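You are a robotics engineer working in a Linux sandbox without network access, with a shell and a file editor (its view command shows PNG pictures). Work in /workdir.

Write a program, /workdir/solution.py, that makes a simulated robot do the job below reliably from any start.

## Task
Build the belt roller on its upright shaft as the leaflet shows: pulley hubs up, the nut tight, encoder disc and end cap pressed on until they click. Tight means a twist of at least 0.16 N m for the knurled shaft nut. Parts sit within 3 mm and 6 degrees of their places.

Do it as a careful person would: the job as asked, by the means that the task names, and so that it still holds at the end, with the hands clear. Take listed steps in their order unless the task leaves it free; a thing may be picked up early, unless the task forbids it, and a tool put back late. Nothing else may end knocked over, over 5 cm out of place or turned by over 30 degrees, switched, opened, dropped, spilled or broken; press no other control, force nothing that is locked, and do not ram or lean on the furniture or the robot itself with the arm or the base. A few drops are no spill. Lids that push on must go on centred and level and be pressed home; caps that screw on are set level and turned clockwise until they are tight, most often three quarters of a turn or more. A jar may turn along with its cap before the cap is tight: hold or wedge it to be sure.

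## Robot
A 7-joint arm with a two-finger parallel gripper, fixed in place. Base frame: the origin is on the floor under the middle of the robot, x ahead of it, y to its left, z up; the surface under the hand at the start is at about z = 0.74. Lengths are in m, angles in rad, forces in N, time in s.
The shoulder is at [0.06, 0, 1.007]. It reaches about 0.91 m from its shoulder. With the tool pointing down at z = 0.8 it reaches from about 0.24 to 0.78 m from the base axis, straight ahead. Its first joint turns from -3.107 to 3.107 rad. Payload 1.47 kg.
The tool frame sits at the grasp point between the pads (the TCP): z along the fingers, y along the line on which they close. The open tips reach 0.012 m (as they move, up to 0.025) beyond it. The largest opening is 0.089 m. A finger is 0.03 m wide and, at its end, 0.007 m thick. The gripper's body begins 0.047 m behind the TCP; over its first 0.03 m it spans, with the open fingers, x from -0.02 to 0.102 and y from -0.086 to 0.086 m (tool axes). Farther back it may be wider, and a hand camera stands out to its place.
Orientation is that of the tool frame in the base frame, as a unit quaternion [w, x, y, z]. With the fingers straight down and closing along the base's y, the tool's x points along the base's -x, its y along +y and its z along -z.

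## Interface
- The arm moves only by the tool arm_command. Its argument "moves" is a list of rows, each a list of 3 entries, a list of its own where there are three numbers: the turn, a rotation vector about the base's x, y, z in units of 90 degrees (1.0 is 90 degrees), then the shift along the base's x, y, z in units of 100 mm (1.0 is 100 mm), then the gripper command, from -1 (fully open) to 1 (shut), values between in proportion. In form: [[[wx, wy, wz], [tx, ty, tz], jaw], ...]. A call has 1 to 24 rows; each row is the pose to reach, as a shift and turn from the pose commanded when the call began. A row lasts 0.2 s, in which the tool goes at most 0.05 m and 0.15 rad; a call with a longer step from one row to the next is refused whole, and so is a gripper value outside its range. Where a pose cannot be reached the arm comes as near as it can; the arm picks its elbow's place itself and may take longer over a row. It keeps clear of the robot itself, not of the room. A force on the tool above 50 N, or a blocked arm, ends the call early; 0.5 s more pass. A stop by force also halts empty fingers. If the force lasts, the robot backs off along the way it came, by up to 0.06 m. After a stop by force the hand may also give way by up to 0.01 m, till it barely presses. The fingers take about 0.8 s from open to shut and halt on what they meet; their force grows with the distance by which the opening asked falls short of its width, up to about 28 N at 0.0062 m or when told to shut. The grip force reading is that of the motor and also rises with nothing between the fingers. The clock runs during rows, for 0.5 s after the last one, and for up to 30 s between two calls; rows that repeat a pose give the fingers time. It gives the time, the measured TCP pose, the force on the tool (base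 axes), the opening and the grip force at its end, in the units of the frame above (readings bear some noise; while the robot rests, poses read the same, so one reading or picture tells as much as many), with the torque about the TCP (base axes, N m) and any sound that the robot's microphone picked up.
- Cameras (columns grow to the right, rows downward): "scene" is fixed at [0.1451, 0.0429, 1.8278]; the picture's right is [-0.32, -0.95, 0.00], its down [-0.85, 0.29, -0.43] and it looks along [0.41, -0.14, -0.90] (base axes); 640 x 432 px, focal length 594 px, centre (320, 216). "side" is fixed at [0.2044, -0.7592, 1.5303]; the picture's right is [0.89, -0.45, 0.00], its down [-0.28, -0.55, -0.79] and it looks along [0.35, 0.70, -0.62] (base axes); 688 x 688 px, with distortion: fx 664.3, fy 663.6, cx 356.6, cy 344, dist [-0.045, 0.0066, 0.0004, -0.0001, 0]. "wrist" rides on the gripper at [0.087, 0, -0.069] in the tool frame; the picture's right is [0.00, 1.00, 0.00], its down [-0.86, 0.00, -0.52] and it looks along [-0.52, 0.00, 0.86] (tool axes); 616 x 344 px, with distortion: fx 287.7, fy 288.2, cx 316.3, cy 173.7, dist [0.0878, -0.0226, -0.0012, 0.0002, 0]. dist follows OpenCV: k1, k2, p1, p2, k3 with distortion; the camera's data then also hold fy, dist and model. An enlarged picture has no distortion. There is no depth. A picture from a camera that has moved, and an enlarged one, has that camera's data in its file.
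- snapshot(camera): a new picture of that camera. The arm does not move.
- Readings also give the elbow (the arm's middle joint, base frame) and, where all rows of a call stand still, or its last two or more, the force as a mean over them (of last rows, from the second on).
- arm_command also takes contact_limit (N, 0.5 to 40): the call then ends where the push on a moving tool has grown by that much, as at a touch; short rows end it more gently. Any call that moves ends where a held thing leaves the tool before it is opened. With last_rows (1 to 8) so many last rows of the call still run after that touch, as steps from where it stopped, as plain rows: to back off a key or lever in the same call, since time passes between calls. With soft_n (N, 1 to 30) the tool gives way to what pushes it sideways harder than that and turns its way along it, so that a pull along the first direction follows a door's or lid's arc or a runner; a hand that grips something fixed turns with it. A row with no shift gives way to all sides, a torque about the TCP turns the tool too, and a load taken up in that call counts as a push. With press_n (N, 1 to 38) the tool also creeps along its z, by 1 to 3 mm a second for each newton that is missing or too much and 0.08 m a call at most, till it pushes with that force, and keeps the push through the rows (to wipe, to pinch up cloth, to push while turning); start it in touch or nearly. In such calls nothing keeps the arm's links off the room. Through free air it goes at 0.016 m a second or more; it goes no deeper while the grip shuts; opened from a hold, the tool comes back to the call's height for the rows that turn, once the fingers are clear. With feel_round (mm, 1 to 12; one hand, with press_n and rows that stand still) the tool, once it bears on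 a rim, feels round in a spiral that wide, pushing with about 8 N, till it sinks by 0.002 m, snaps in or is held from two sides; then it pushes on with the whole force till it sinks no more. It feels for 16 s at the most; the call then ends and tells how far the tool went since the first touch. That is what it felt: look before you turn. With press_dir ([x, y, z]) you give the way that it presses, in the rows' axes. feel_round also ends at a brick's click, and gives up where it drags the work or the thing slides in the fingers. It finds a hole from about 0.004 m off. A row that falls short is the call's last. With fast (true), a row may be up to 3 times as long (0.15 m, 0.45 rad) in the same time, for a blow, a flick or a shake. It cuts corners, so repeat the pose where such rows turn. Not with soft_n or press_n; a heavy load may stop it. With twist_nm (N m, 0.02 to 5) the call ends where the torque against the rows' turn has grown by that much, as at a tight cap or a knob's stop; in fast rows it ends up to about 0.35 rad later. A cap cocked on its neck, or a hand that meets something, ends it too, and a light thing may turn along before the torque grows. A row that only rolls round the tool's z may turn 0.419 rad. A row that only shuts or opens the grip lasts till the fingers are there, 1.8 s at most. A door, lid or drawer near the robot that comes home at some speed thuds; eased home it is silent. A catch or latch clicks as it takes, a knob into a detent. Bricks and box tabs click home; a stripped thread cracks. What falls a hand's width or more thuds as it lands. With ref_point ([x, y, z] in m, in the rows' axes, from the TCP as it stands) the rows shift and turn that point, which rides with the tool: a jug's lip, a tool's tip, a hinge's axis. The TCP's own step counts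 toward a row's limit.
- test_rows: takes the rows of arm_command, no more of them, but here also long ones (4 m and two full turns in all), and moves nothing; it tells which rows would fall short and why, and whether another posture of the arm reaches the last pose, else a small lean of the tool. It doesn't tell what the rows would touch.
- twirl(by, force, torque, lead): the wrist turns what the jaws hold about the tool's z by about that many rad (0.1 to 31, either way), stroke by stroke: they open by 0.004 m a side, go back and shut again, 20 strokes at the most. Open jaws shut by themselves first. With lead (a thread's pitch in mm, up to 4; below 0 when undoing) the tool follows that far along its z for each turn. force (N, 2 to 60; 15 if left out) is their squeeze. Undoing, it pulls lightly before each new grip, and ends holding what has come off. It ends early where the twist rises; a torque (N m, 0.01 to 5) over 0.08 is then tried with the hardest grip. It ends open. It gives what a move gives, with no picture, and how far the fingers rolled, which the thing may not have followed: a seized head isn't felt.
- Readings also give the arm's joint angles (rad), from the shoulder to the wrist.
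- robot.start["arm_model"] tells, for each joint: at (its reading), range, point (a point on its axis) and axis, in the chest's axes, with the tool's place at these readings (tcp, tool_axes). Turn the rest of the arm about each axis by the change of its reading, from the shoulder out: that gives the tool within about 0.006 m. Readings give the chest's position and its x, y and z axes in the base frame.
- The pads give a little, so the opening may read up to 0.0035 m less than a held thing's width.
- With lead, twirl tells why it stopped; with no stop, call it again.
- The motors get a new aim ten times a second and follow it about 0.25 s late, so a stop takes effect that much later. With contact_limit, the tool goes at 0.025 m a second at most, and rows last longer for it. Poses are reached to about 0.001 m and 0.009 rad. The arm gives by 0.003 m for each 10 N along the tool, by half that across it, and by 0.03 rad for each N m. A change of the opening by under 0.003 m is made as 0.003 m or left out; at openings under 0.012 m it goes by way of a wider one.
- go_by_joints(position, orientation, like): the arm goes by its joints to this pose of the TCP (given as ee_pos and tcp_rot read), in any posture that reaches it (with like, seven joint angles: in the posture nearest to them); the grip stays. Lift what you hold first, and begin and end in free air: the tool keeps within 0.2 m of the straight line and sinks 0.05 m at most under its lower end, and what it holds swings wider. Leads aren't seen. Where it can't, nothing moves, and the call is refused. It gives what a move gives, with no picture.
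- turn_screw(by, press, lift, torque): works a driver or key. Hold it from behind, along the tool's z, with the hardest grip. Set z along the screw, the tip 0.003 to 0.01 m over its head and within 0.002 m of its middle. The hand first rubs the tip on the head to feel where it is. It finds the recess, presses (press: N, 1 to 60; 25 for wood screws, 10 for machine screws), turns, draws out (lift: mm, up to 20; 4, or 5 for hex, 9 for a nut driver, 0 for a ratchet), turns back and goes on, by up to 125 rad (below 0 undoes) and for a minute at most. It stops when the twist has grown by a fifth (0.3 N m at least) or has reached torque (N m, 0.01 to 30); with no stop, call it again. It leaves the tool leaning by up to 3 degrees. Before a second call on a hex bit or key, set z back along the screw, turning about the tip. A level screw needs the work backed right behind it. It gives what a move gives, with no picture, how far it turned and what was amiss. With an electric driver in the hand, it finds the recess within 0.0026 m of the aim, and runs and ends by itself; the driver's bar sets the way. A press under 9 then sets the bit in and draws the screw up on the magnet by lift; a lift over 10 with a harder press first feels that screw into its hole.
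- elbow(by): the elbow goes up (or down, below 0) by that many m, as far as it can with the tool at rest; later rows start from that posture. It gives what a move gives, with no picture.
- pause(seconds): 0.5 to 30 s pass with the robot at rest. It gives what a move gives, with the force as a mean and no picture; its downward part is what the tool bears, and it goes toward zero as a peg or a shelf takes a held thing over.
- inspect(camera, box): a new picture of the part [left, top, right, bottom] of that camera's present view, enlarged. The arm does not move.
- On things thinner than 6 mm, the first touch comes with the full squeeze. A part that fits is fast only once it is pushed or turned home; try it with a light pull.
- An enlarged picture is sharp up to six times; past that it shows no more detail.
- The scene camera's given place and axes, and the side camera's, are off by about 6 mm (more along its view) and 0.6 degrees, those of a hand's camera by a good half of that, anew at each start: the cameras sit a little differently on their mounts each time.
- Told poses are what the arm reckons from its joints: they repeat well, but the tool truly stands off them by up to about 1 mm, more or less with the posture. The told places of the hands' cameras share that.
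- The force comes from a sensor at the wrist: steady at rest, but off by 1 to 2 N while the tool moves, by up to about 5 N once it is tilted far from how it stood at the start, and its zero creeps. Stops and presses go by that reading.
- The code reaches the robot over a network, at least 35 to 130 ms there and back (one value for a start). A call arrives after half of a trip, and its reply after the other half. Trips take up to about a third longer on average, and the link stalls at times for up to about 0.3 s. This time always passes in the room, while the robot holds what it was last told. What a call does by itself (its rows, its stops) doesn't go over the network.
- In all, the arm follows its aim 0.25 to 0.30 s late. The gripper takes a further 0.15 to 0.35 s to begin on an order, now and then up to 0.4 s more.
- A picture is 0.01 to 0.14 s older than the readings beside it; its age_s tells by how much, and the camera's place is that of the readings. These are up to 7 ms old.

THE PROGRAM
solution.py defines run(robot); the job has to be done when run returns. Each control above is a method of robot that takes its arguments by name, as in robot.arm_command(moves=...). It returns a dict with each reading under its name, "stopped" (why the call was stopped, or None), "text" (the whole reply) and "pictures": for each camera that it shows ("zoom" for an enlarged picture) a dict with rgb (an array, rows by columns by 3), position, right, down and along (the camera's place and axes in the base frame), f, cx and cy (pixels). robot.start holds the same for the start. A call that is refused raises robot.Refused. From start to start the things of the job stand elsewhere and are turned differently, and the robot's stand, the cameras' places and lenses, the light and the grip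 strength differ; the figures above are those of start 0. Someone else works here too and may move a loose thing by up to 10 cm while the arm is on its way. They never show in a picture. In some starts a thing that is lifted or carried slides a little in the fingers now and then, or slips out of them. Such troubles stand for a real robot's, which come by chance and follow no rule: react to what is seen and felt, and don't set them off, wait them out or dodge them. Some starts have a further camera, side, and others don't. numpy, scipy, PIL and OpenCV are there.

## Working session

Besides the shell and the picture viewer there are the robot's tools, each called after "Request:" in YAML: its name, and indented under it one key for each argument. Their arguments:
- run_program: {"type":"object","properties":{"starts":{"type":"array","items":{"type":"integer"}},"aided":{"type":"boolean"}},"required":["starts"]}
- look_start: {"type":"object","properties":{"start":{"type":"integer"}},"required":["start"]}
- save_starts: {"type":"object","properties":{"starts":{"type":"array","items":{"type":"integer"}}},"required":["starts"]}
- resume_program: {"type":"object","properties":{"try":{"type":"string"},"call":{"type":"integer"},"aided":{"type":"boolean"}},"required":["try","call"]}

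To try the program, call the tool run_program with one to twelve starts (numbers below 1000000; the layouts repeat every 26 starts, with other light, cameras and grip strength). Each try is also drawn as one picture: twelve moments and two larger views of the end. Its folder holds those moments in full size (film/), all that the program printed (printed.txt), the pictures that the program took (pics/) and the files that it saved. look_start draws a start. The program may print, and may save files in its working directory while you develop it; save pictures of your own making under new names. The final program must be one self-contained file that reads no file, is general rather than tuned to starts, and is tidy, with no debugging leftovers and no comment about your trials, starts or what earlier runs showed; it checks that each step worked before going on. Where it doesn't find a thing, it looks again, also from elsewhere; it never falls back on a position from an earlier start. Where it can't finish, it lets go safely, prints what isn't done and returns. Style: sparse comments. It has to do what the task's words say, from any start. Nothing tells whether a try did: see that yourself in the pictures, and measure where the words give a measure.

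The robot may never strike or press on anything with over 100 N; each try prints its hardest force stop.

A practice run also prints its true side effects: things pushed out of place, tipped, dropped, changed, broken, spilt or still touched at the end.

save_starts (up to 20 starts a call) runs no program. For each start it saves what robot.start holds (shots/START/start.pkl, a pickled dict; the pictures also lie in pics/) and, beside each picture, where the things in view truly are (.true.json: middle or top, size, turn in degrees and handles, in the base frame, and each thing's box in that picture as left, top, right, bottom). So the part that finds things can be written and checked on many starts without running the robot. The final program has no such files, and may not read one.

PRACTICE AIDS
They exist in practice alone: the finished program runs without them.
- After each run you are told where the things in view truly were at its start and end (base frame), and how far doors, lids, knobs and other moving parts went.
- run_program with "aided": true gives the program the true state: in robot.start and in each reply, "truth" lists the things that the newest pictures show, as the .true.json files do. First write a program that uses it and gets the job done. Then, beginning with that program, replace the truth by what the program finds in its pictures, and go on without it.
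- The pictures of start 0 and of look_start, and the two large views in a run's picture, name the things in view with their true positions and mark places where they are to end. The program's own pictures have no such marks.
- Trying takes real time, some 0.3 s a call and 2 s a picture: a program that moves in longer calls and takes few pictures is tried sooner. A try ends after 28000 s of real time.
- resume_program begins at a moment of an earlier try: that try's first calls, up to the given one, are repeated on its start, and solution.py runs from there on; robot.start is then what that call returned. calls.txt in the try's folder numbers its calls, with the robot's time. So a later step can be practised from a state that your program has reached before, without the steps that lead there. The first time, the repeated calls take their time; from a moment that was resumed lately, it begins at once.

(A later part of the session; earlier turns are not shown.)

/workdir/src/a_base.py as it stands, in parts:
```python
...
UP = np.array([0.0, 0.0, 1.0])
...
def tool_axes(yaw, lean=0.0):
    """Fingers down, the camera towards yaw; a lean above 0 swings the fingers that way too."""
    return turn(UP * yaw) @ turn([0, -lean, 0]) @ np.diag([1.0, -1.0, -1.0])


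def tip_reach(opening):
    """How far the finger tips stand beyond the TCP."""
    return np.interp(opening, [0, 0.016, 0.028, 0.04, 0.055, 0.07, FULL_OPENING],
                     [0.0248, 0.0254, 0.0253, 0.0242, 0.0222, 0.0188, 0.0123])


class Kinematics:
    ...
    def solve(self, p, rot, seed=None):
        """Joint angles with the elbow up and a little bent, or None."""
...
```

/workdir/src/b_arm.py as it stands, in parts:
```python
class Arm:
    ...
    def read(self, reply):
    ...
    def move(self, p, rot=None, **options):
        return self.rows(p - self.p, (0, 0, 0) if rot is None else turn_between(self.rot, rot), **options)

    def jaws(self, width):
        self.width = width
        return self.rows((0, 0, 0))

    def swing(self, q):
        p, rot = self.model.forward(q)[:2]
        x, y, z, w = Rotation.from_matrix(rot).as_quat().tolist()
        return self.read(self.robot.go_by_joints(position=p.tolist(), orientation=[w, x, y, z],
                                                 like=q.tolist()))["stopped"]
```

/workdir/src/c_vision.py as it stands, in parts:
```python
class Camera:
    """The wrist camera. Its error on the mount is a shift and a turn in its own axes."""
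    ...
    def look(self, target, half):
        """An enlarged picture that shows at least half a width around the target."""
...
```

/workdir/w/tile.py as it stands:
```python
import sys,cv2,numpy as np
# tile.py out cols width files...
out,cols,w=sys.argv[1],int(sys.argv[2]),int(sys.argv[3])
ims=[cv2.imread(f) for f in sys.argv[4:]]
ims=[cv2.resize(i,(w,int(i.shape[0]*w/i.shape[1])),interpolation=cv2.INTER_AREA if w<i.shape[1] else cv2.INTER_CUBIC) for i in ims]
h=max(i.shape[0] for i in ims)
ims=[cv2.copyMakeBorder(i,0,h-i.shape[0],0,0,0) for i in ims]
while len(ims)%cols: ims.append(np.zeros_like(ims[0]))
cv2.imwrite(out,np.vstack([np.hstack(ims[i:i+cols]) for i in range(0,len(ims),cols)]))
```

View /workdir/w/a.png

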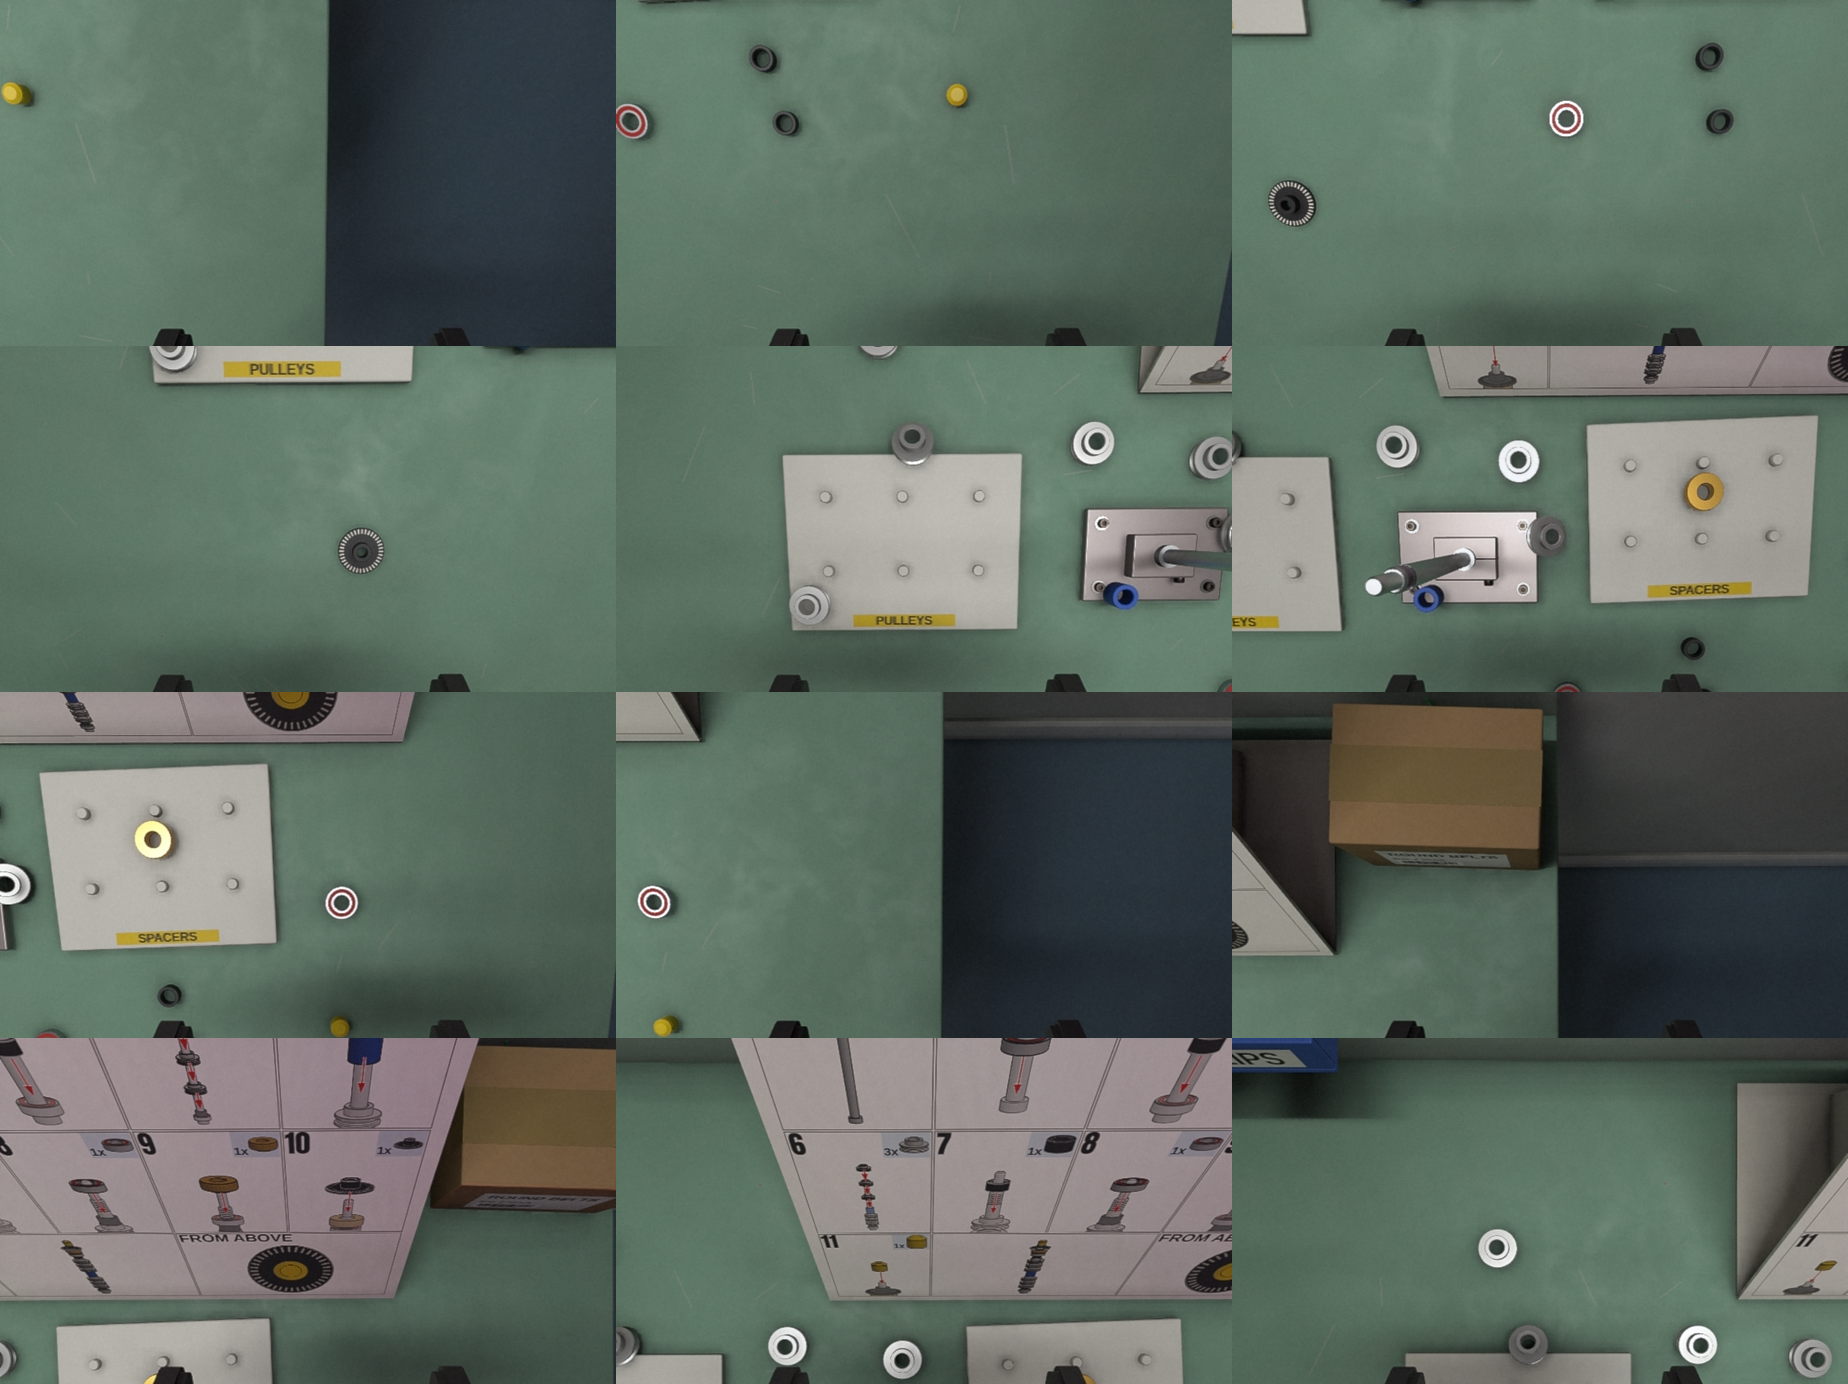

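View /workdir/start0/pics/000_scene.png

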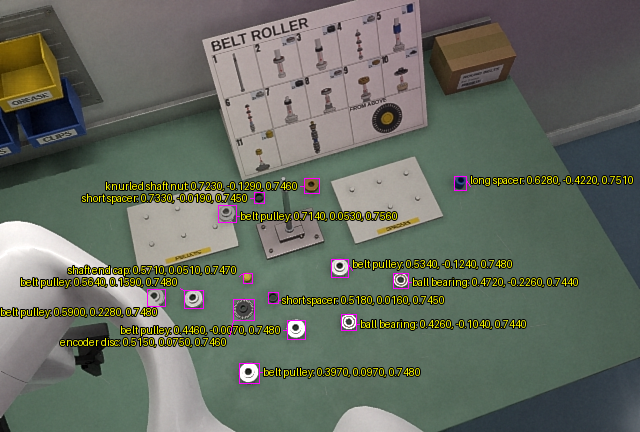

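```bash
cd /workdir && cat > w/e6.py <<'EOF'


import pickle
def run(robot):
    arm=Arm(robot); cam=Camera(arm)
    parts=[('ball bearing',(0.426,-0.104,0.744)),('short spacer',(0.518,0.016,0.745)),('belt pulley',(0.534,-0.124,0.748)),('belt pulley',(0.446,-0.007,0.748)),
      ('belt pulley',(0.397,0.097,0.748)),('long spacer',(0.628,-0.422,0.751)),('belt pulley',(0.564,0.159,0.748)),('belt pulley',(0.590,0.228,0.748)),('belt pulley',(0.714,0.053,0.756)),
      ('short spacer',(0.733,-0.019,0.745)),('ball bearing',(0.472,-0.226,0.744)),('nut',(0.723,-0.129,0.7465)),('disc',(0.515,0.075,0.746)),('cap',(0.571,0.051,0.7475))]
    dims={'ball bearing':(0.028,0.008),'short spacer':(0.019,0.010),'belt pulley':(0.034,0.016),'long spacer':(0.021,0.022),'nut':(0.030,0.013),'disc':(0.016,0.012),'cap':(0.016,0.015)}
    shaft=np.array([0.6347,-0.0552,0.9647])
    def say(tag):
        r=arm.reply
        print(tag,arm.p.round(4),'F',arm.force.round(1),'M',np.round(r['moment'],3),'open',arm.opening,r['grasp_force'],r['stopped'],[l for l in r['text'].split('\n') if 'heard' in l])
    def go(p,rot):
        q=arm.model.solve(np.array(p),rot)
        if q is None: print('NO IK',p); raise SystemExit
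        arm.swing(q)
        arm.move(np.array(p),rot)
    stack=0.774
    for i,(name,c) in enumerate(parts[:11]):
        c=np.array(c); d,h=dims[name]
        lean=np.radians(36 if i<4 else 0); yaw=np.radians(-60 if i<4 else 0)
        if i==5: yaw=np.radians(-35); lean=np.radians(10)
        if i in(8,9): yaw=np.radians(90 if i==8 else 90); lean=0
        if i==9: yaw=np.radians(110)
        rot=tool_axes(yaw,lean)
        corner=np.array([-0.0155,0,tip_reach(d)])
        foot=c-UP*(h/2-0.0012)
        if lean>0.3: p=foot-rot@corner
        else:
            p=foot-rot@np.array([0,0,tip_reach(d)]); p[2]+=0.0155*np.sin(lean)
        held=rot.T@(c-p)
        arm.jaws(d+0.014)
        go([p[0],p[1],1.05],rot)
        arm.move(p+UP*0.02,rot); arm.move(p,rot,contact_limit=6); say('down')
        arm.jaws(0); say(name)
        arm.move(np.array([p[0],p[1],1.05]),rot)
        if i<4: rot=tool_axes(np.radians(-70),lean)
        else: rot=tool_axes(0,lean)
        above=shaft+UP*(h/2+0.006)-rot@held
        go(above+UP*0.03,rot); arm.move(above,rot); say('above')
        cam.look(shaft,0.03)
        depth=0.125 if i<4 else 0.060
        z=max(shaft[2]-depth,stack+h/2+0.001)
        arm.move(above-UP*0.045,rot,contact_limit=8); say('on')
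        if not arm.reply['stopped']:
            arm.move(above+UP*(z-shaft[2]-h/2-0.006),rot,contact_limit=8); say('deep')
        cam.look(shaft-UP*0.06,0.05)
        arm.jaws(d+0.012); say('open')
        arm.move(above+UP*0.04,rot); say('up')
        stack+=h
EOF
cat src/a_base.py src/b_arm.py src/c_vision.py w/e6.py > solution.py
```

```text
(no output)
```

Request:
run_program:
  starts: [0]
  aided: true

```text
start 0: the program crashed; ended at 21 s after 11 calls; force stops 0; side effects: none; picture: runs/010_start0/film.png
truly, at the start (base frame, m): ball bearing middle [0.472, -0.226, 0.744], turned -63.0 degrees; short spacer middle [0.518, 0.016, 0.745], turned 128.0 degrees; belt pulley middle [0.59, 0.228, 0.748], turned 149.0 degrees; belt pulley middle [0.446, -0.007, 0.748], turned -28.0 degrees; belt pulley middle [0.714, 0.053, 0.756], turned 46.0 degrees; long spacer middle [0.628, -0.422, 0.751], turned 159.0 degrees; belt pulley middle [0.564, 0.159, 0.748], turned -158.0 degrees; belt pulley middle [0.534, -0.124, 0.748], turned 177.0 degrees; belt pulley middle [0.397, 0.097, 0.748], turned -39.0 degrees; short spacer middle [0.733, -0.019, 0.745], turned 19.0 degrees; ball bearing middle [0.426, -0.104, 0.744], turned -44.0 degrees; knurled shaft nut middle [0.723, -0.129, 0.746], turned 4.0 degrees; encoder disc middle [0.515, 0.075, 0.746], turned -103.0 degrees; shaft end cap middle [0.571, 0.051, 0.747], turned -111.0 degrees
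truly, at the end (base frame, m): ball bearing middle [0.472, -0.226, 0.744], turned -63.0 degrees; short spacer middle [0.518, 0.016, 0.745], turned 128.0 degrees; belt pulley middle [0.59, 0.228, 0.748], turned 149.0 degrees; belt pulley middle [0.446, -0.007, 0.748], turned -28.0 degrees; belt pulley middle [0.714, 0.053, 0.756], turned 46.0 degrees; long spacer middle [0.628, -0.422, 0.751], turned 159.0 degrees; belt pulley middle [0.564, 0.159, 0.748], turned -158.0 degrees; belt pulley middle [0.534, -0.124, 0.748], turned 177.0 degrees; belt pulley middle [0.397, 0.097, 0.748], turned -39.0 degrees; short spacer middle [0.733, -0.019, 0.745], turned 19.0 degrees; ball bearing middle [0.498, -0.09, 0.744], turned -49.0 degrees; knurled shaft nut middle [0.723, -0.129, 0.746], turned 4.0 degrees; encoder disc middle [0.515, 0.075, 0.746], turned -103.0 degrees; shaft end cap middle [0.571, 0.051, 0.747], turned -111.0 degrees; spacer board middle [0.645, -0.265, 0.747], turned -90.0 degrees; leaflet middle [0.879, -0.207, 0.873], turned -90.0 degrees
down [ 0.4248 -0.1027  0.771 ] F [ 0.3 -1.1 -0.2] M [0.13 0.01 0.04] open 0.0424 0.0 None []
ball bearing [ 0.4249 -0.1026  0.7712] F [ 0.3 -0.9 -0.6] M [0.01 0.01 0.  ] open 0.0272 28.2 None []
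above [ 0.6337 -0.0532  1.0008] F [ 0.4 -1.5 -0.8] M [0.14 0.02 0.02] open 0.0 23.0 None []
Traceback (most recent call last):
  File "solution.py", line 389, in run
    cam.look(shaft,0.03)
    ~~~~~~~~^^^^^^^^^^^^
  File "solution.py", line 172, in look
    return self.window(np.r_[middle - size, middle + size])
           ~~~~~~~~~~~^^^^^^^^^^^^^^^^^^^^^^^^^^^^^^^^^^^^^
  File "solution.py", line 161, in window
    reply = self.arm.read(self.arm.robot.inspect(camera="wrist", box=[int(b) for b in box]))
  File "solution.py", line 113, in read
    w, x, y, z = reply["tcp_rot"]
                 ~~~~~^^^^^^^^^^^
KeyError: 'tcp_rot'
```

```bash
cd /workdir && cat runs/010_start0/calls.txt | cut -c1-400; ls runs/010_start0/film
```

```text
1 1.5 s arm_command
2 6.4 s go_by_joints
3 7.3 s arm_command
4 9.4 s arm_command
5 10.9 s arm_command
6 12.9 s arm_command
7 15.8 s arm_command
8 17.3 s go_by_joints
9 19.6 s arm_command
10 20.6 s arm_command
11 20.7 s inspect
00_0s.png
01_0s.png
02_6s.png
03_6s.png
04_6s.png
05_13s.png
06_13s.png
07_20s.png
08_20s.png
09_20s.png
10_21s.png
11_21s.png
```

View /workdir/runs/010_start0/film.png

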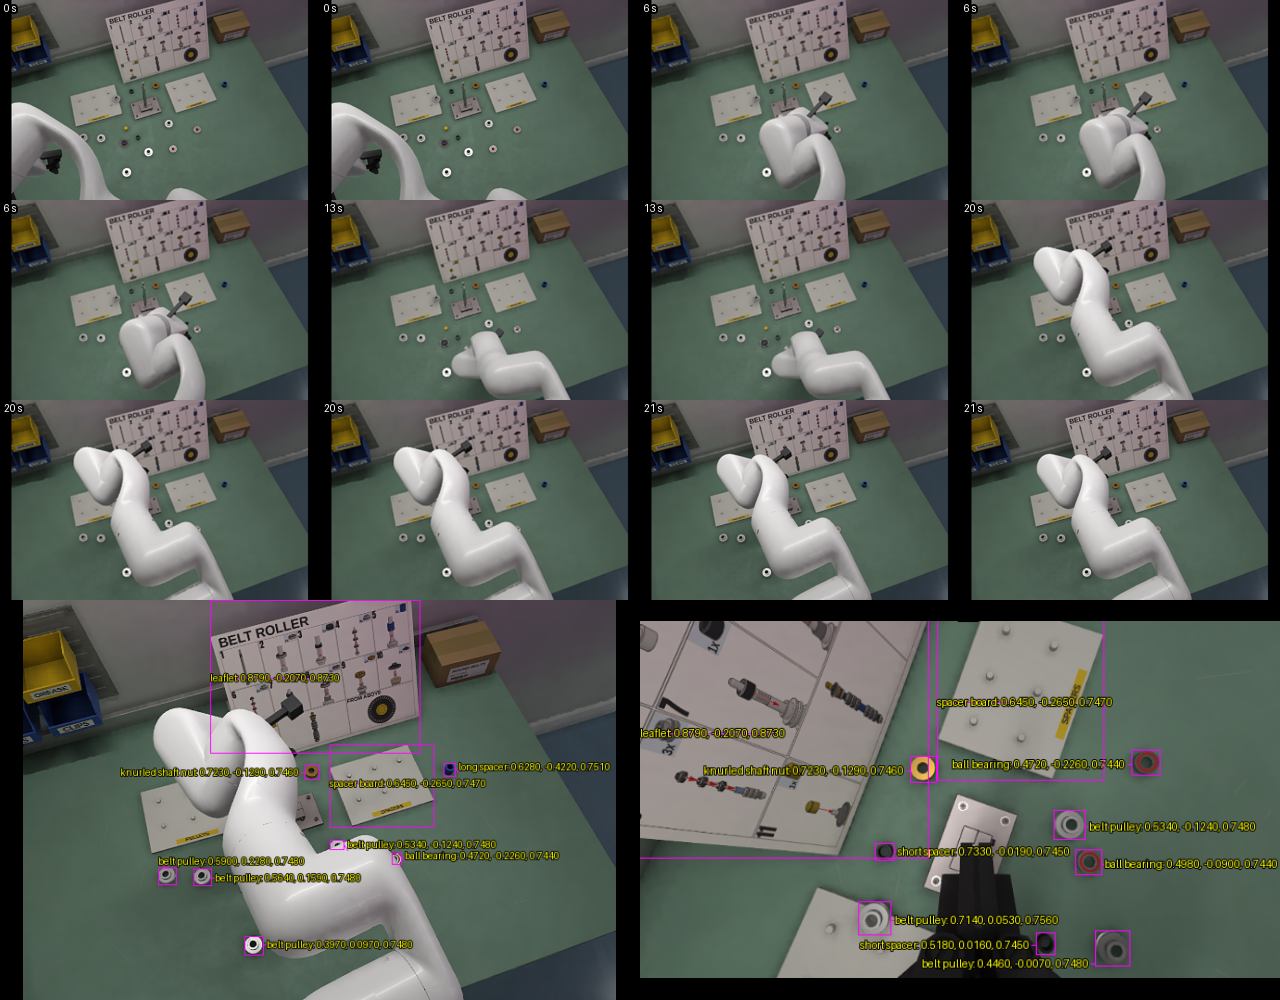

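```bash
cd /workdir && python - <<'EOF'
s=open('src/c_vision.py').read()
s=s.replace('reply = self.arm.read(self.arm.robot.inspect(camera="wrist", box=[int(b) for b in box]))','reply = self.arm.robot.inspect(camera="wrist", box=[int(b) for b in box])')
open('src/c_vision.py','w').write(s)
EOF
cat > w/e7.py <<'EOF'


def run(robot):
    import pickle
    st=robot.start
    print([k for k in st])
    r=robot.inspect(camera='wrist',box=[230,120,400,220])
    print([k for k in r])
    for i in range(3):
        r=robot.arm_command(moves=[[[0,0,0],[0,0,0.3*k],1] for k in (1,2,3)]); print(r['text'][:600])
        r=robot.inspect(camera='wrist',box=[230,120,400,220])
    r=robot.arm_command(moves=[[[0,0,0],[0.3*k,0,0],1] for k in (1,2,3,4,5)]); print(r['text'][:600])
    r=robot.inspect(camera='wrist',box=[230,120,400,220])
    r=robot.arm_command(moves=[[[0,0,0],[-0.3*k,0,0],1] for k in (1,2,3,4,5)]); print(r['text'][:600])
    r=robot.go_by_joints(position=[0.6,-0.05,1.04],orientation=r['tcp_rot']); print(r['text'][:600])
    r=robot.inspect(camera='wrist',box=[230,120,400,220])
EOF
cat src/a_base.py src/b_arm.py src/c_vision.py w/e7.py > solution.py
```

```text
(no output)
```

Request:
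resume_program:
  try: "010_start0"
  call: 6

```text
start 0: the program ran to its end; ended at 23 s after 12 calls; force stops 0; side effects: none; picture: runs/011_start0/film.png
truly, at the start (base frame, m): ball bearing middle [0.472, -0.226, 0.744], turned -63.0 degrees; short spacer middle [0.518, 0.016, 0.745], turned 128.0 degrees; belt pulley middle [0.59, 0.228, 0.748], turned 149.0 degrees; belt pulley middle [0.446, -0.007, 0.748], turned -28.0 degrees; belt pulley middle [0.714, 0.053, 0.756], turned 46.0 degrees; long spacer middle [0.628, -0.422, 0.751], turned 159.0 degrees; belt pulley middle [0.564, 0.159, 0.748], turned -158.0 degrees; belt pulley middle [0.534, -0.124, 0.748], turned 177.0 degrees; belt pulley middle [0.397, 0.097, 0.748], turned -39.0 degrees; short spacer middle [0.733, -0.019, 0.745], turned 19.0 degrees; ball bearing middle [0.426, -0.104, 0.744], turned -44.0 degrees; knurled shaft nut middle [0.723, -0.129, 0.746], turned 4.0 degrees; encoder disc middle [0.515, 0.075, 0.746], turned -103.0 degrees; shaft end cap middle [0.571, 0.051, 0.747], turned -111.0 degrees
truly, at the end (base frame, m): ball bearing middle [0.472, -0.226, 0.744], turned -63.0 degrees; short spacer middle [0.518, 0.016, 0.745], turned 128.0 degrees; belt pulley middle [0.59, 0.228, 0.748], turned 149.0 degrees; belt pulley middle [0.446, -0.007, 0.748], turned -28.0 degrees; belt pulley middle [0.714, 0.053, 0.756], turned 46.0 degrees; long spacer middle [0.628, -0.422, 0.751], turned 159.0 degrees; belt pulley middle [0.564, 0.159, 0.748], turned -158.0 degrees; belt pulley middle [0.534, -0.125, 0.748], turned 178.0 degrees; belt pulley middle [0.397, 0.097, 0.748], turned -39.0 degrees; short spacer middle [0.733, -0.019, 0.745],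 turned 19.0 degrees; ball bearing middle [0.51, -0.105, 0.744], turned -47.0 degrees; knurled shaft nut middle [0.723, -0.129, 0.746], turned 4.0 degrees; encoder disc middle [0.515, 0.075, 0.746], turned -103.0 degrees; shaft end cap middle [0.571, 0.051, 0.747], turned -111.0 degrees; spacer board middle [0.645, -0.265, 0.747], turned -90.0 degrees; pulley board middle [0.719, 0.146, 0.747], turned -92.0 degrees
, 0.0]
opening: 0.0272
grasp_force: 28.3
joint angles: [-0.482, -0.283, 0.353, 2.772, -1.058, 0.456, 1.857]
elbow: [0.0382, 0.0321, 1.3021]
joints allow a turn about the tool's z of: [2.793, -4.887]
chest position: [-0.0001, -0.0, 1.007]
chest axes: [[1.0, 0.0, 0.0], [0.0, 1.0, 0.0], [0.0, 0.0, 1.0]]
t: 15.8
ee_pos: [0.4235, -0.1025, 0.9518]
tcp_rot: [0.156, 0.824, -0.476, 0.266]
wrist_force: [0.8, -1.0, -0.7]
moment: [0.08, 0.07, -0.01]
opening: 0.0272
grasp_force: 27.9
joint angles: [-0.295, -0.529, 0.222, 2.724, -0.665, 0.672, 1.44]
elbow: [-0.0361, 0.0411, 1.2858]
joints allow a turn about the tool's z of: [1.92, -4.712]
chest position: [0.0, -0.0, 1.007]
chest axes: [[1.0, 0.0, 0.0], [0.0, 1.0, 0.0], [0.0, 0.0, 1.0]]
t: 17.3
ee_pos: [0.4243, -0.1021, 1.0413]
tcp_rot: [0.156, 0.824, -0.476, 0.266]
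wrist_force: [0.4, -1.3, -1.3]
moment: [0.08, -0.02, 0.04]
opening: 0.0272
grasp_force: 27.8
joint angles: [-0.225, -0.632, 0.176, 2.552, -0.525, 0.916, 1.244]
elbow: [-0.0659, 0.038, 1.274]
joints allow a turn about the tool's z of: [1.047, -4.712]
chest position: [0.0, -0.0, 1.007]
chest axes: [[1.0, 0.0, 0.0], [0.0, 1.0, 0.0], [0.0, 0.0, 1.0]]
t: 18.8
ee_pos: [0.5416, -0.1027, 1.0413]
tcp_rot: [0.157, 0.823, -0.477, 0.265]
wrist_force: [0.4, -1.0, -0.4]
moment: [0.09, 0.03, 0.02]
opening: 0.0
grasp_force: 23.0
joint angles: [-0.298, -0.197, 0.264, 2.19, -0.627, 0.894, 1.356]
elbow: [0.0571, 0.015, 1.3038]
joints allow a turn about the tool's z of: [1.745, -4.363]
chest position: [-0.0002, -0.0, 1.007]
chest axes: [[1.0, 0.0, 0.0001], [0.0, 1.0, 0.0], [-0.0001, 0.0, 1.0]]
heard: thud
stopped in row 4: the held thing left the tool; the commanded pose is now the measured one
t: 20.6
ee_pos: [0.3911, -0.1026, 1.0403]
tcp_rot: [0.156, 0.823, -0.476, 0.266]
wrist_force: [0.2, -1.2, -0.5]
moment: [0.11, 0.01, 0.04]
opening: 0.0
grasp_force: 22.8
joint angles: [-0.209, -0.768, 0.162, 2.639, -0.496, 0.955, 1.204]
elbow: [-0.101, 0.0428, 1.254]
joints allow a turn about the tool's z of: [0.524, -4.712]
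chest position: [-0.0001, -0.0, 1.007]
chest axes: [[1.0, 0.0, 0.0001], [0.0, 1.0, 0.0], [-0.0001, 0.0, 1.0]]
t: 22.5
ee_pos: [0.6005, -0.0496, 1.0402]
tcp_rot: [0.155, 0.823, -0.477, 0.266]
wrist_force: [0.3, -1.0, -0.6]
moment: [0.1, 0.0, 0.04]
opening: 0.0
grasp_force: 23.0
joint angles: [0.047, 0.016, 0.061, 1.957, -0.691, 1.011, 1.489]
elbow: [0.1171, 0.006, 1.299]
chest position: [0.0, -0.0, 1.007]
chest axes: [[1.0, 0.0, 0.0], [0.0, 1.0, 0.0], [0.0, 0.0, 1.0]]
```

```bash
cd /workdir && python w/tile.py w/a.png 3 616 runs/011_start0/pics/*zoom*.png; head -c 900 runs/011_start0/printed.txt; grep -n "0\.4[0-9][0-9]" runs/006_start0/solution.py runs/007_start0/solution.py | head -20
```

```text
['stopped', 'text', 't', 'ee_pos', 'tcp_rot', 'wrist_force', 'mean force', 'moment', 'opening', 'grasp_force', 'joint angles', 'elbow', "joints allow a turn about the tool's z of", 'chest position', 'chest axes', 'pictures', 'arm_model']
['stopped', 'text', '3.48 times; it has an f, cx and cy of its own', 'pictures']
t: 14.4
ee_pos: [0.424, -0.1018, 0.861]
tcp_rot: [0.155, 0.823, -0.477, 0.266]
wrist_force: [0.5, -0.9, -1.2]
moment: [0.05, 0.01, 0.0]
opening: 0.0272
grasp_force: 28.3
joint angles: [-0.482, -0.283, 0.353, 2.772, -1.058, 0.456, 1.857]
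elbow: [0.0382, 0.0321, 1.3021]
joints allow a turn about the tool's z of: [2.793, -4.887]
chest position: [-0.0001, -0.0, 1.007]
chest axes: [[1.0, 0.0, 0.0], [0.0, 1.0, 0.0], [0.0, 0.0, 1.0]]
t: 15.8
ee_pos: [0.4235, -0.1025, 0.9518]
tcp_rot: [0.156, 0.824, -0.476, 0.266]
wrist_force: [0.8, -1.0, -0.7]
moment: [0.08, 0.07, -0.01]
opening: 0runs/006_start0/solution.py:68:    for P,D,zg in (([0.426,-0.104],0.028,0.7665),([0.518,0.016],0.019,0.7665),([0.446,-0.007],0.034,0.7665)):
```

View /workdir/w/a.png

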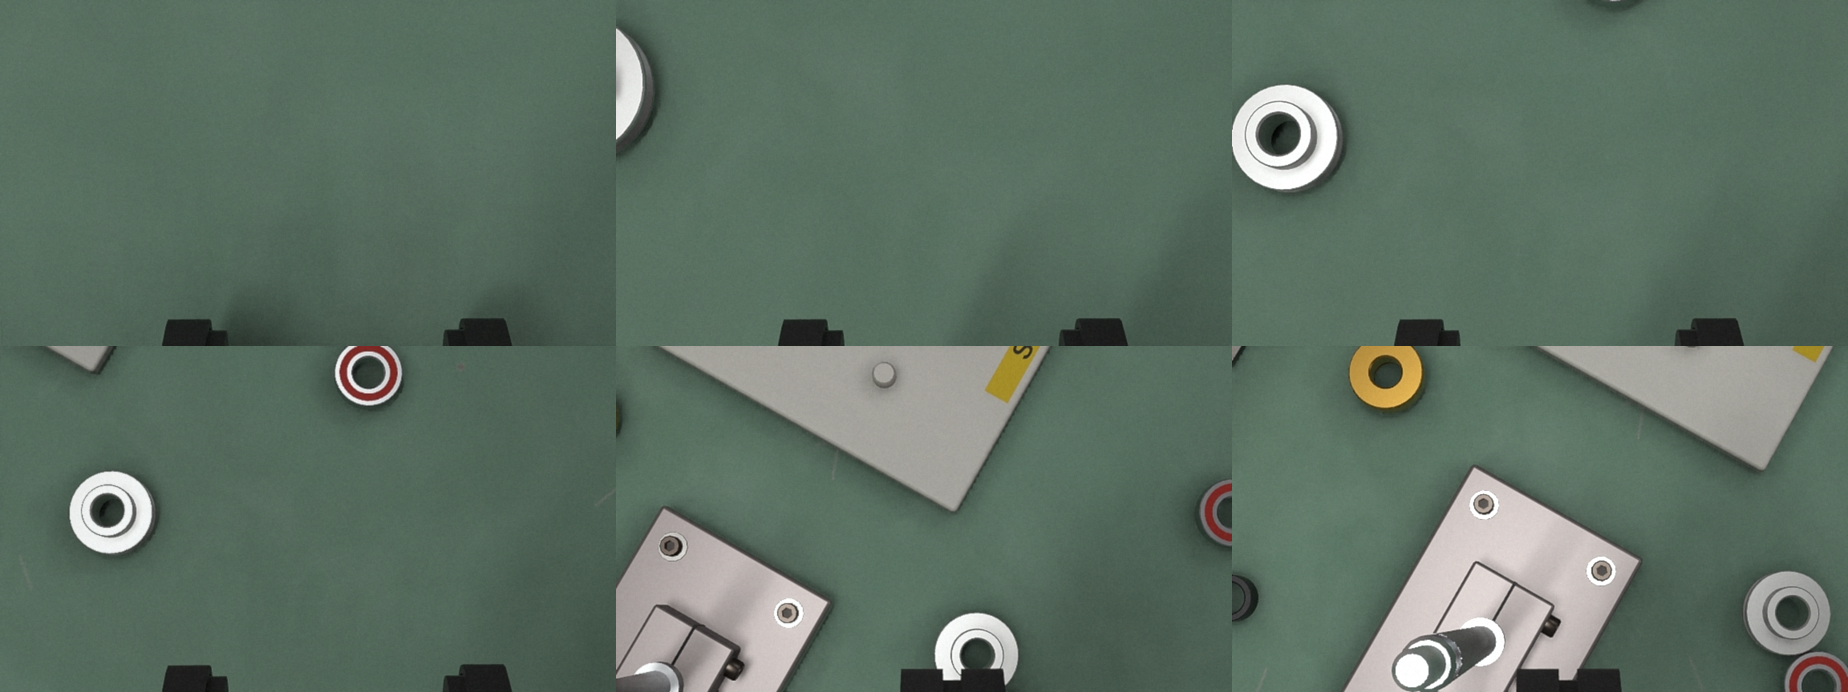

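```bash
cd /workdir && python - <<'EOF'
s=open('w/e6.py').read()
s=s.replace("lean=np.radians(36 if i<4 else 0); yaw","lean=np.radians(36 if 0<i<4 else 0); yaw")
s=s.replace("depth=0.125 if i<4 else 0.060","depth=0.125 if lean>0.3 else 0.060")
s=s.replace("        arm.swing(q)\n","        if arm.swing(q): say('SWING')\n")
open('w/e6.py','w').write(s)
EOF
cat src/a_base.py src/b_arm.py src/c_vision.py w/e6.py > solution.py
```

```text
(no output)
```

Request:
run_program:
  starts: [0]
  aided: true

```text
start 0: the program ran to its end; ended at 201 s after 128 calls; force stops 0; side effects: none; picture: runs/012_start0/film.png
truly, at the start (base frame, m): ball bearing middle [0.472, -0.226, 0.744], turned -63.0 degrees; short spacer middle [0.518, 0.016, 0.745], turned 128.0 degrees; belt pulley middle [0.59, 0.228, 0.748], turned 149.0 degrees; belt pulley middle [0.446, -0.007, 0.748], turned -28.0 degrees; belt pulley middle [0.714, 0.053, 0.756], turned 46.0 degrees; long spacer middle [0.628, -0.422, 0.751], turned 159.0 degrees; belt pulley middle [0.564, 0.159, 0.748], turned -158.0 degrees; belt pulley middle [0.534, -0.124, 0.748], turned 177.0 degrees; belt pulley middle [0.397, 0.097, 0.748], turned -39.0 degrees; short spacer middle [0.733, -0.019, 0.745], turned 19.0 degrees; ball bearing middle [0.426, -0.104, 0.744], turned -44.0 degrees; knurled shaft nut middle [0.723, -0.129, 0.746], turned 4.0 degrees; encoder disc middle [0.515, 0.075, 0.746], turned -103.0 degrees; shaft end cap middle [0.571, 0.051, 0.747], turned -111.0 degrees
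truly, at the end (base frame, m): ball bearing middle [0.472, -0.226, 0.744], turned -63.0 degrees; short spacer middle [0.635, -0.055, 0.787], turned 122.0 degrees; belt pulley middle [0.635, -0.055, 0.87], turned 145.0 degrees; belt pulley middle [0.635, -0.055, 0.816], turned -27.0 degrees; belt pulley middle [0.714, 0.053, 0.756], turned 46.0 degrees; long spacer middle [0.635, -0.055, 0.835], turned -161.0 degrees; belt pulley middle [0.635, -0.055, 0.854], turned -161.0 degrees; belt pulley middle [0.635, -0.055, 0.8], turned 152.0 degrees; belt pulley middle [0.519, 0.05, 0.75], turned -22.0 degrees; short spacer middle [0.733, -0.019, 0.745], turned 19.0 degrees; ball bearing middle [0.635, -0.055, 0.778], turned -41.0 degrees; knurled shaft nut middle [0.723, -0.129, 0.746], turned 4.0 degrees; encoder disc middle [0.515, 0.075, 0.746], turned -104.0 degrees; shaft end cap middle [0.571, 0.051, 0.747], turned -111.0 degrees; leaflet middle [0.879, -0.207, 0.873], turned -90.0 degrees; spacer board middle [0.645, -0.265, 0.747], turned -90.0 degrees
  0.01] open 0.0 22.5 None []
on [ 0.6337 -0.0544  0.9899] F [-0.1 -0.8  0.6] M [ 0.12 -0.04  0.01] open 0.0 21.1 stopped in row 1: the force on the tool changed by as much as was asked; the commanded pose now lies on the row's line, as far along as the tool got []
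open [ 0.6342 -0.0544  0.9894] F [-0.2 -0.6  0.4] M [ 0.07 -0.03  0.01] open 0.046 0.1 None []
up [ 0.6344 -0.0557  1.0368] F [-0.1 -0.5  0.1] M [ 0.08 -0.01  0.  ] open 0.046 0.0 None []
down [ 0.6242 -0.4202  0.7694] F [ 0.  -0.4  0.3] M [0.06 0.02 0.02] open 0.0352 0.1 None []
long spacer [ 0.6243 -0.4193  0.7694] F [ 0.1 -0.6  0.1] M [0.1  0.01 0.02] open 0.0204 28.3 None []
above [ 0.6309 -0.0545  0.9983] F [-0.1 -0.3  0. ] M [ 0.05 -0.01  0.02] open 0.0204 27.9 None []
on [ 0.6306 -0.0553  0.9555] F [-0.2  0.  -0.2] M [ 0.01 -0.04  0.01] open 0.0204 28.2 None []
deep [ 0.6303 -0.0552  0.9228] F [-0.4 -0.2 -0.1] M [ 0.07 -0.07  0.02] open 0.0204 27.7 None []
open [ 0.6302 -0.0552  0.9229] F [-0.5 -0.4 -0.2] M [ 0.06 -0.07  0.01] open 0.0336 0.1 None []
up [ 0.6296 -0.0552  1.0393] F [ 0.1 -0.3  0. ] M [0.04 0.01 0.01] open 0.0336 0.0 None []
down [0.5632 0.1586 0.7658] F [-0.1 -0.2  0.3] M [ 0.04 -0.01  0.01] open 0.0484 0.1 None []
belt pulley [0.5633 0.159  0.7661] F [-0.1 -0.4  0.2] M [0.07 0.03 0.01] open 0.0336 27.4 None []
above [ 0.6344 -0.0549  0.9971] F [-0.3 -0.3 -0.2] M [ 0.05 -0.04  0.  ] open 0.0336 28.1 None []
on [ 0.6352 -0.0549  0.9518] F [-0.1 -0.3  0.1] M [ 0.04 -0.02  0.  ] open 0.0336 27.8 None []
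deep [ 0.6345 -0.0554  0.9226] F [-0.2  0.7  0.3] M [ 0.03 -0.04  0.01] open 0.0336 27.7 None []
open [ 0.6345 -0.0554  0.9225] F [-0.4 -0.1  0.2] M [ 0.05 -0.07  0.  ] open 0.0456 0.1 None []
up [ 0.6345 -0.0552  1.0364] F [-0.1  0.   0. ] M [0.01 0.   0.  ] open 0.0456 0.1 None []
down [0.5891 0.227  0.7653] F [-0.1 -0.5  0.6] M [0.08 0.   0.  ] open 0.0484 0.1 None []
belt pulley [0.5891 0.227  0.7655] F [-0.2 -0.6  0.6] M [0.11 0.01 0.01] open 0.034 27.7 None []
above [ 0.6347 -0.0557  0.9964] F [-0.1 -0.1  0.1] M [ 0.02 -0.02  0.01] open 0.034 28.3 None []
on [ 0.6345 -0.0547  0.9523] F [-0.4 -0.4  0.2] M [ 0.05 -0.03  0.01] open 0.034 27.9 None []
deep [ 0.6346 -0.0549  0.9226] F [-3.9  0.2  1.3] M [0.05 0.03 0.01] open 0.034 28.5 None []
open [ 0.6349 -0.0549  0.9226] F [-0.8 -0.3  0.7] M [0.05 0.   0.01] open 0.046 0.1 None []
up [ 0.6348 -0.0556  1.0364] F [-0.3 -0.1  0.3] M [ 0.02 -0.03  0.01] open 0.046 0.0 None []
NO IK [np.float64(0.714), np.float64(0.053), 1.05]
```

```bash
cd /workdir && head -36 runs/012_start0/printed.txt | cut -c1-220;  python w/tile.py w/a.png 4 460 $(ls runs/012_start0/pics/*zoom*.png | head -12)
```

```text
down [ 0.4256 -0.1046  0.7662] F [-0.1 -0.3 -0.1] M [ 0.05 -0.01  0.  ] open 0.0424 0.0 None []
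ball bearing [ 0.4257 -0.1045  0.7664] F [-0.1 -0.4  0. ] M [ 0.05 -0.02  0.  ] open 0.0268 27.5 None []
above [ 0.6346 -0.0553  0.9977] F [ 0.1 -0.5 -0.3] M [0.07 0.02 0.01] open 0.0268 27.9 None []
on [ 0.6346 -0.0553  0.9508] F [ 0.6 -0.5 -0.2] M [ 0.05 -0.03  0.  ] open 0.0268 26.8 None []
deep [ 0.6352 -0.0552  0.9277] F [ 0.1 -0.1 -0.1] M [0.02 0.02 0.  ] open 0.0268 28.2 None []
open [ 0.6351 -0.0552  0.9277] F [ 0.1 -0.2 -0.1] M [0.04 0.02 0.01] open 0.0404 0.1 None ['heard: thud']
up [ 0.6344 -0.055   1.0366] F [ 0.2 -0.4 -0.2] M [0.07 0.03 0.01] open 0.0404 0.0 None []
down [0.5167 0.0183 0.7708] F [ 0.6 -1.3 -0.5] M [0.14 0.03 0.03] open 0.0332 0.1 None []
short spacer [0.5167 0.0182 0.7709] F [ 0.5 -1.1 -0.5] M [0.12 0.02 0.03] open 0.0188 28.0 None []
above [ 0.6339 -0.0542  1.0026] F [-0.4 -1.1 -0.7] M [ 0.09 -0.09  0.06] open 0.0188 27.7 None []
on [ 0.634  -0.0526  0.9558] F [ 0.6 -1.1 -0.7] M [0.1  0.04 0.  ] open 0.0188 28.3 None []
deep [ 0.6343 -0.0527  0.8656] F [ 0.4 -0.8 -0.4] M [0.12 0.01 0.02] open 0.0188 28.1 None []
open [ 0.6341 -0.0526  0.8653] F [ 0.6 -1.  -0.5] M [ 0.12  0.07 -0.02] open 0.0308 0.0 None []
up [ 0.6336 -0.0526  1.041 ] F [ 0.2 -1.4 -0.9] M [ 0.13 -0.02  0.04] open 0.0308 0.0 None []
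down [ 0.5325 -0.1218  0.771 ] F [ 0.4 -1.1 -0.7] M [0.09 0.01 0.03] open 0.0476 0.0 None []
belt pulley [ 0.5323 -0.1217  0.7711] F [ 0.6 -1.1 -0.5] M [0.11 0.06 0.01] open 0.034 27.7 None []
above [ 0.6332 -0.053   1.0006] F [ 0.1 -0.9 -0.9] M [ 0.08 -0.02  0.02] open 0.0332 27.8 None []
on [ 0.6344 -0.0535  0.9556] F [ 0.5 -1.3 -0.4] M [0.15 0.04 0.02] open 0.0332 27.5 None []
deep [ 0.6341 -0.0531  0.8623] F [ 0.6 -1.2 -0.4] M [0.14 0.06 0.  ] open 0.0332 28.2 None []
open [ 0.6342 -0.0531  0.8628] F [ 0.8 -1.2 -0.6] M [ 0.1   0.09 -0.03] open 0.046 0.1 None []
up [ 0.6337 -0.0528  1.0405] F [ 1.  -1.4 -0.7] M [ 0.13  0.11 -0.02] open 0.046 0.1 None []
down [ 0.4455 -0.0053  0.7707] F [ 0.  -1.5 -0.7] M [ 0.13 -0.03  0.07] open 0.0492 0.0 None []
belt pulley [ 0.4453 -0.0052  0.7708] F [ 0.2 -1.5 -0.3] M [0.14 0.03 0.04] open 0.034 27.9 None []
above [ 0.6346 -0.0536  1.0011] F [ 0.8 -1.1  0.2] M [ 0.17  0.09 -0.03] open 0.034 27.8 None []
on [ 0.634  -0.0538  0.9561] F [ 3.4 -2.1  0.2] M [ 0.13 -0.06  0.02] open 0.034 28.0 None []
deep [ 0.6341 -0.0537  0.8623] F [ 2.7 -3.1  0.4] M [ 0.18 -0.05  0.06] open 0.034 27.6 None []
open [ 0.6336 -0.0522  0.8619] F [ 1.2 -1.6 -0.1] M [0.12 0.02 0.01] open 0.046 0.1 None []
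up [ 0.6334 -0.0536  1.0395] F [ 0.5 -1.2 -0.9] M [0.1  0.02 0.01] open 0.0456 0.1 None []
down [0.3974 0.0967 0.7658] F [ 0.1 -0.8  0.1] M [0.13 0.01 0.01] open 0.0488 0.0 None []
belt pulley [0.3975 0.0968 0.7661] F [-0.1 -0.8  0.3] M [0.14 0.   0.01] open 0.0336 28.1 None []
SWING [0.54   0.0243 1.0547] F [ 1.1 -6.6 -6.5] M [ 0.66  0.18 -0.01] open 0.0 22.0 the held thing left the tool; the commanded pose is now the measured one ['heard: thud']
above [ 0.634  -0.0546  0.9955] F [ 0.  -0.3  0.3] M [0.05 0.   0.01] open 0.0 22.5 None []
on [ 0.6337 -0.0544  0.9899] F [-0.1 -0.8  0.6] M [ 0.12 -0.04  0.01] open 0.0 21.1 stopped in row 1: the force on the tool changed by as much as was asked; the commanded pose now lies on the row's line, as far along as 
open [ 0.6342 -0.0544  0.9894] F [-0.2 -0.6  0.4] M [ 0.07 -0.03  0.01] open 0.046 0.1 None []
up [ 0.6344 -0.0557  1.0368] F [-0.1 -0.5  0.1] M [ 0.08 -0.01  0.  ] open 0.046 0.0 None []
down [ 0.6242 -0.4202  0.7694] F [ 0.  -0.4  0.3] M [0.06 0.02 0.02] open 0.0352 0.1 None []
```

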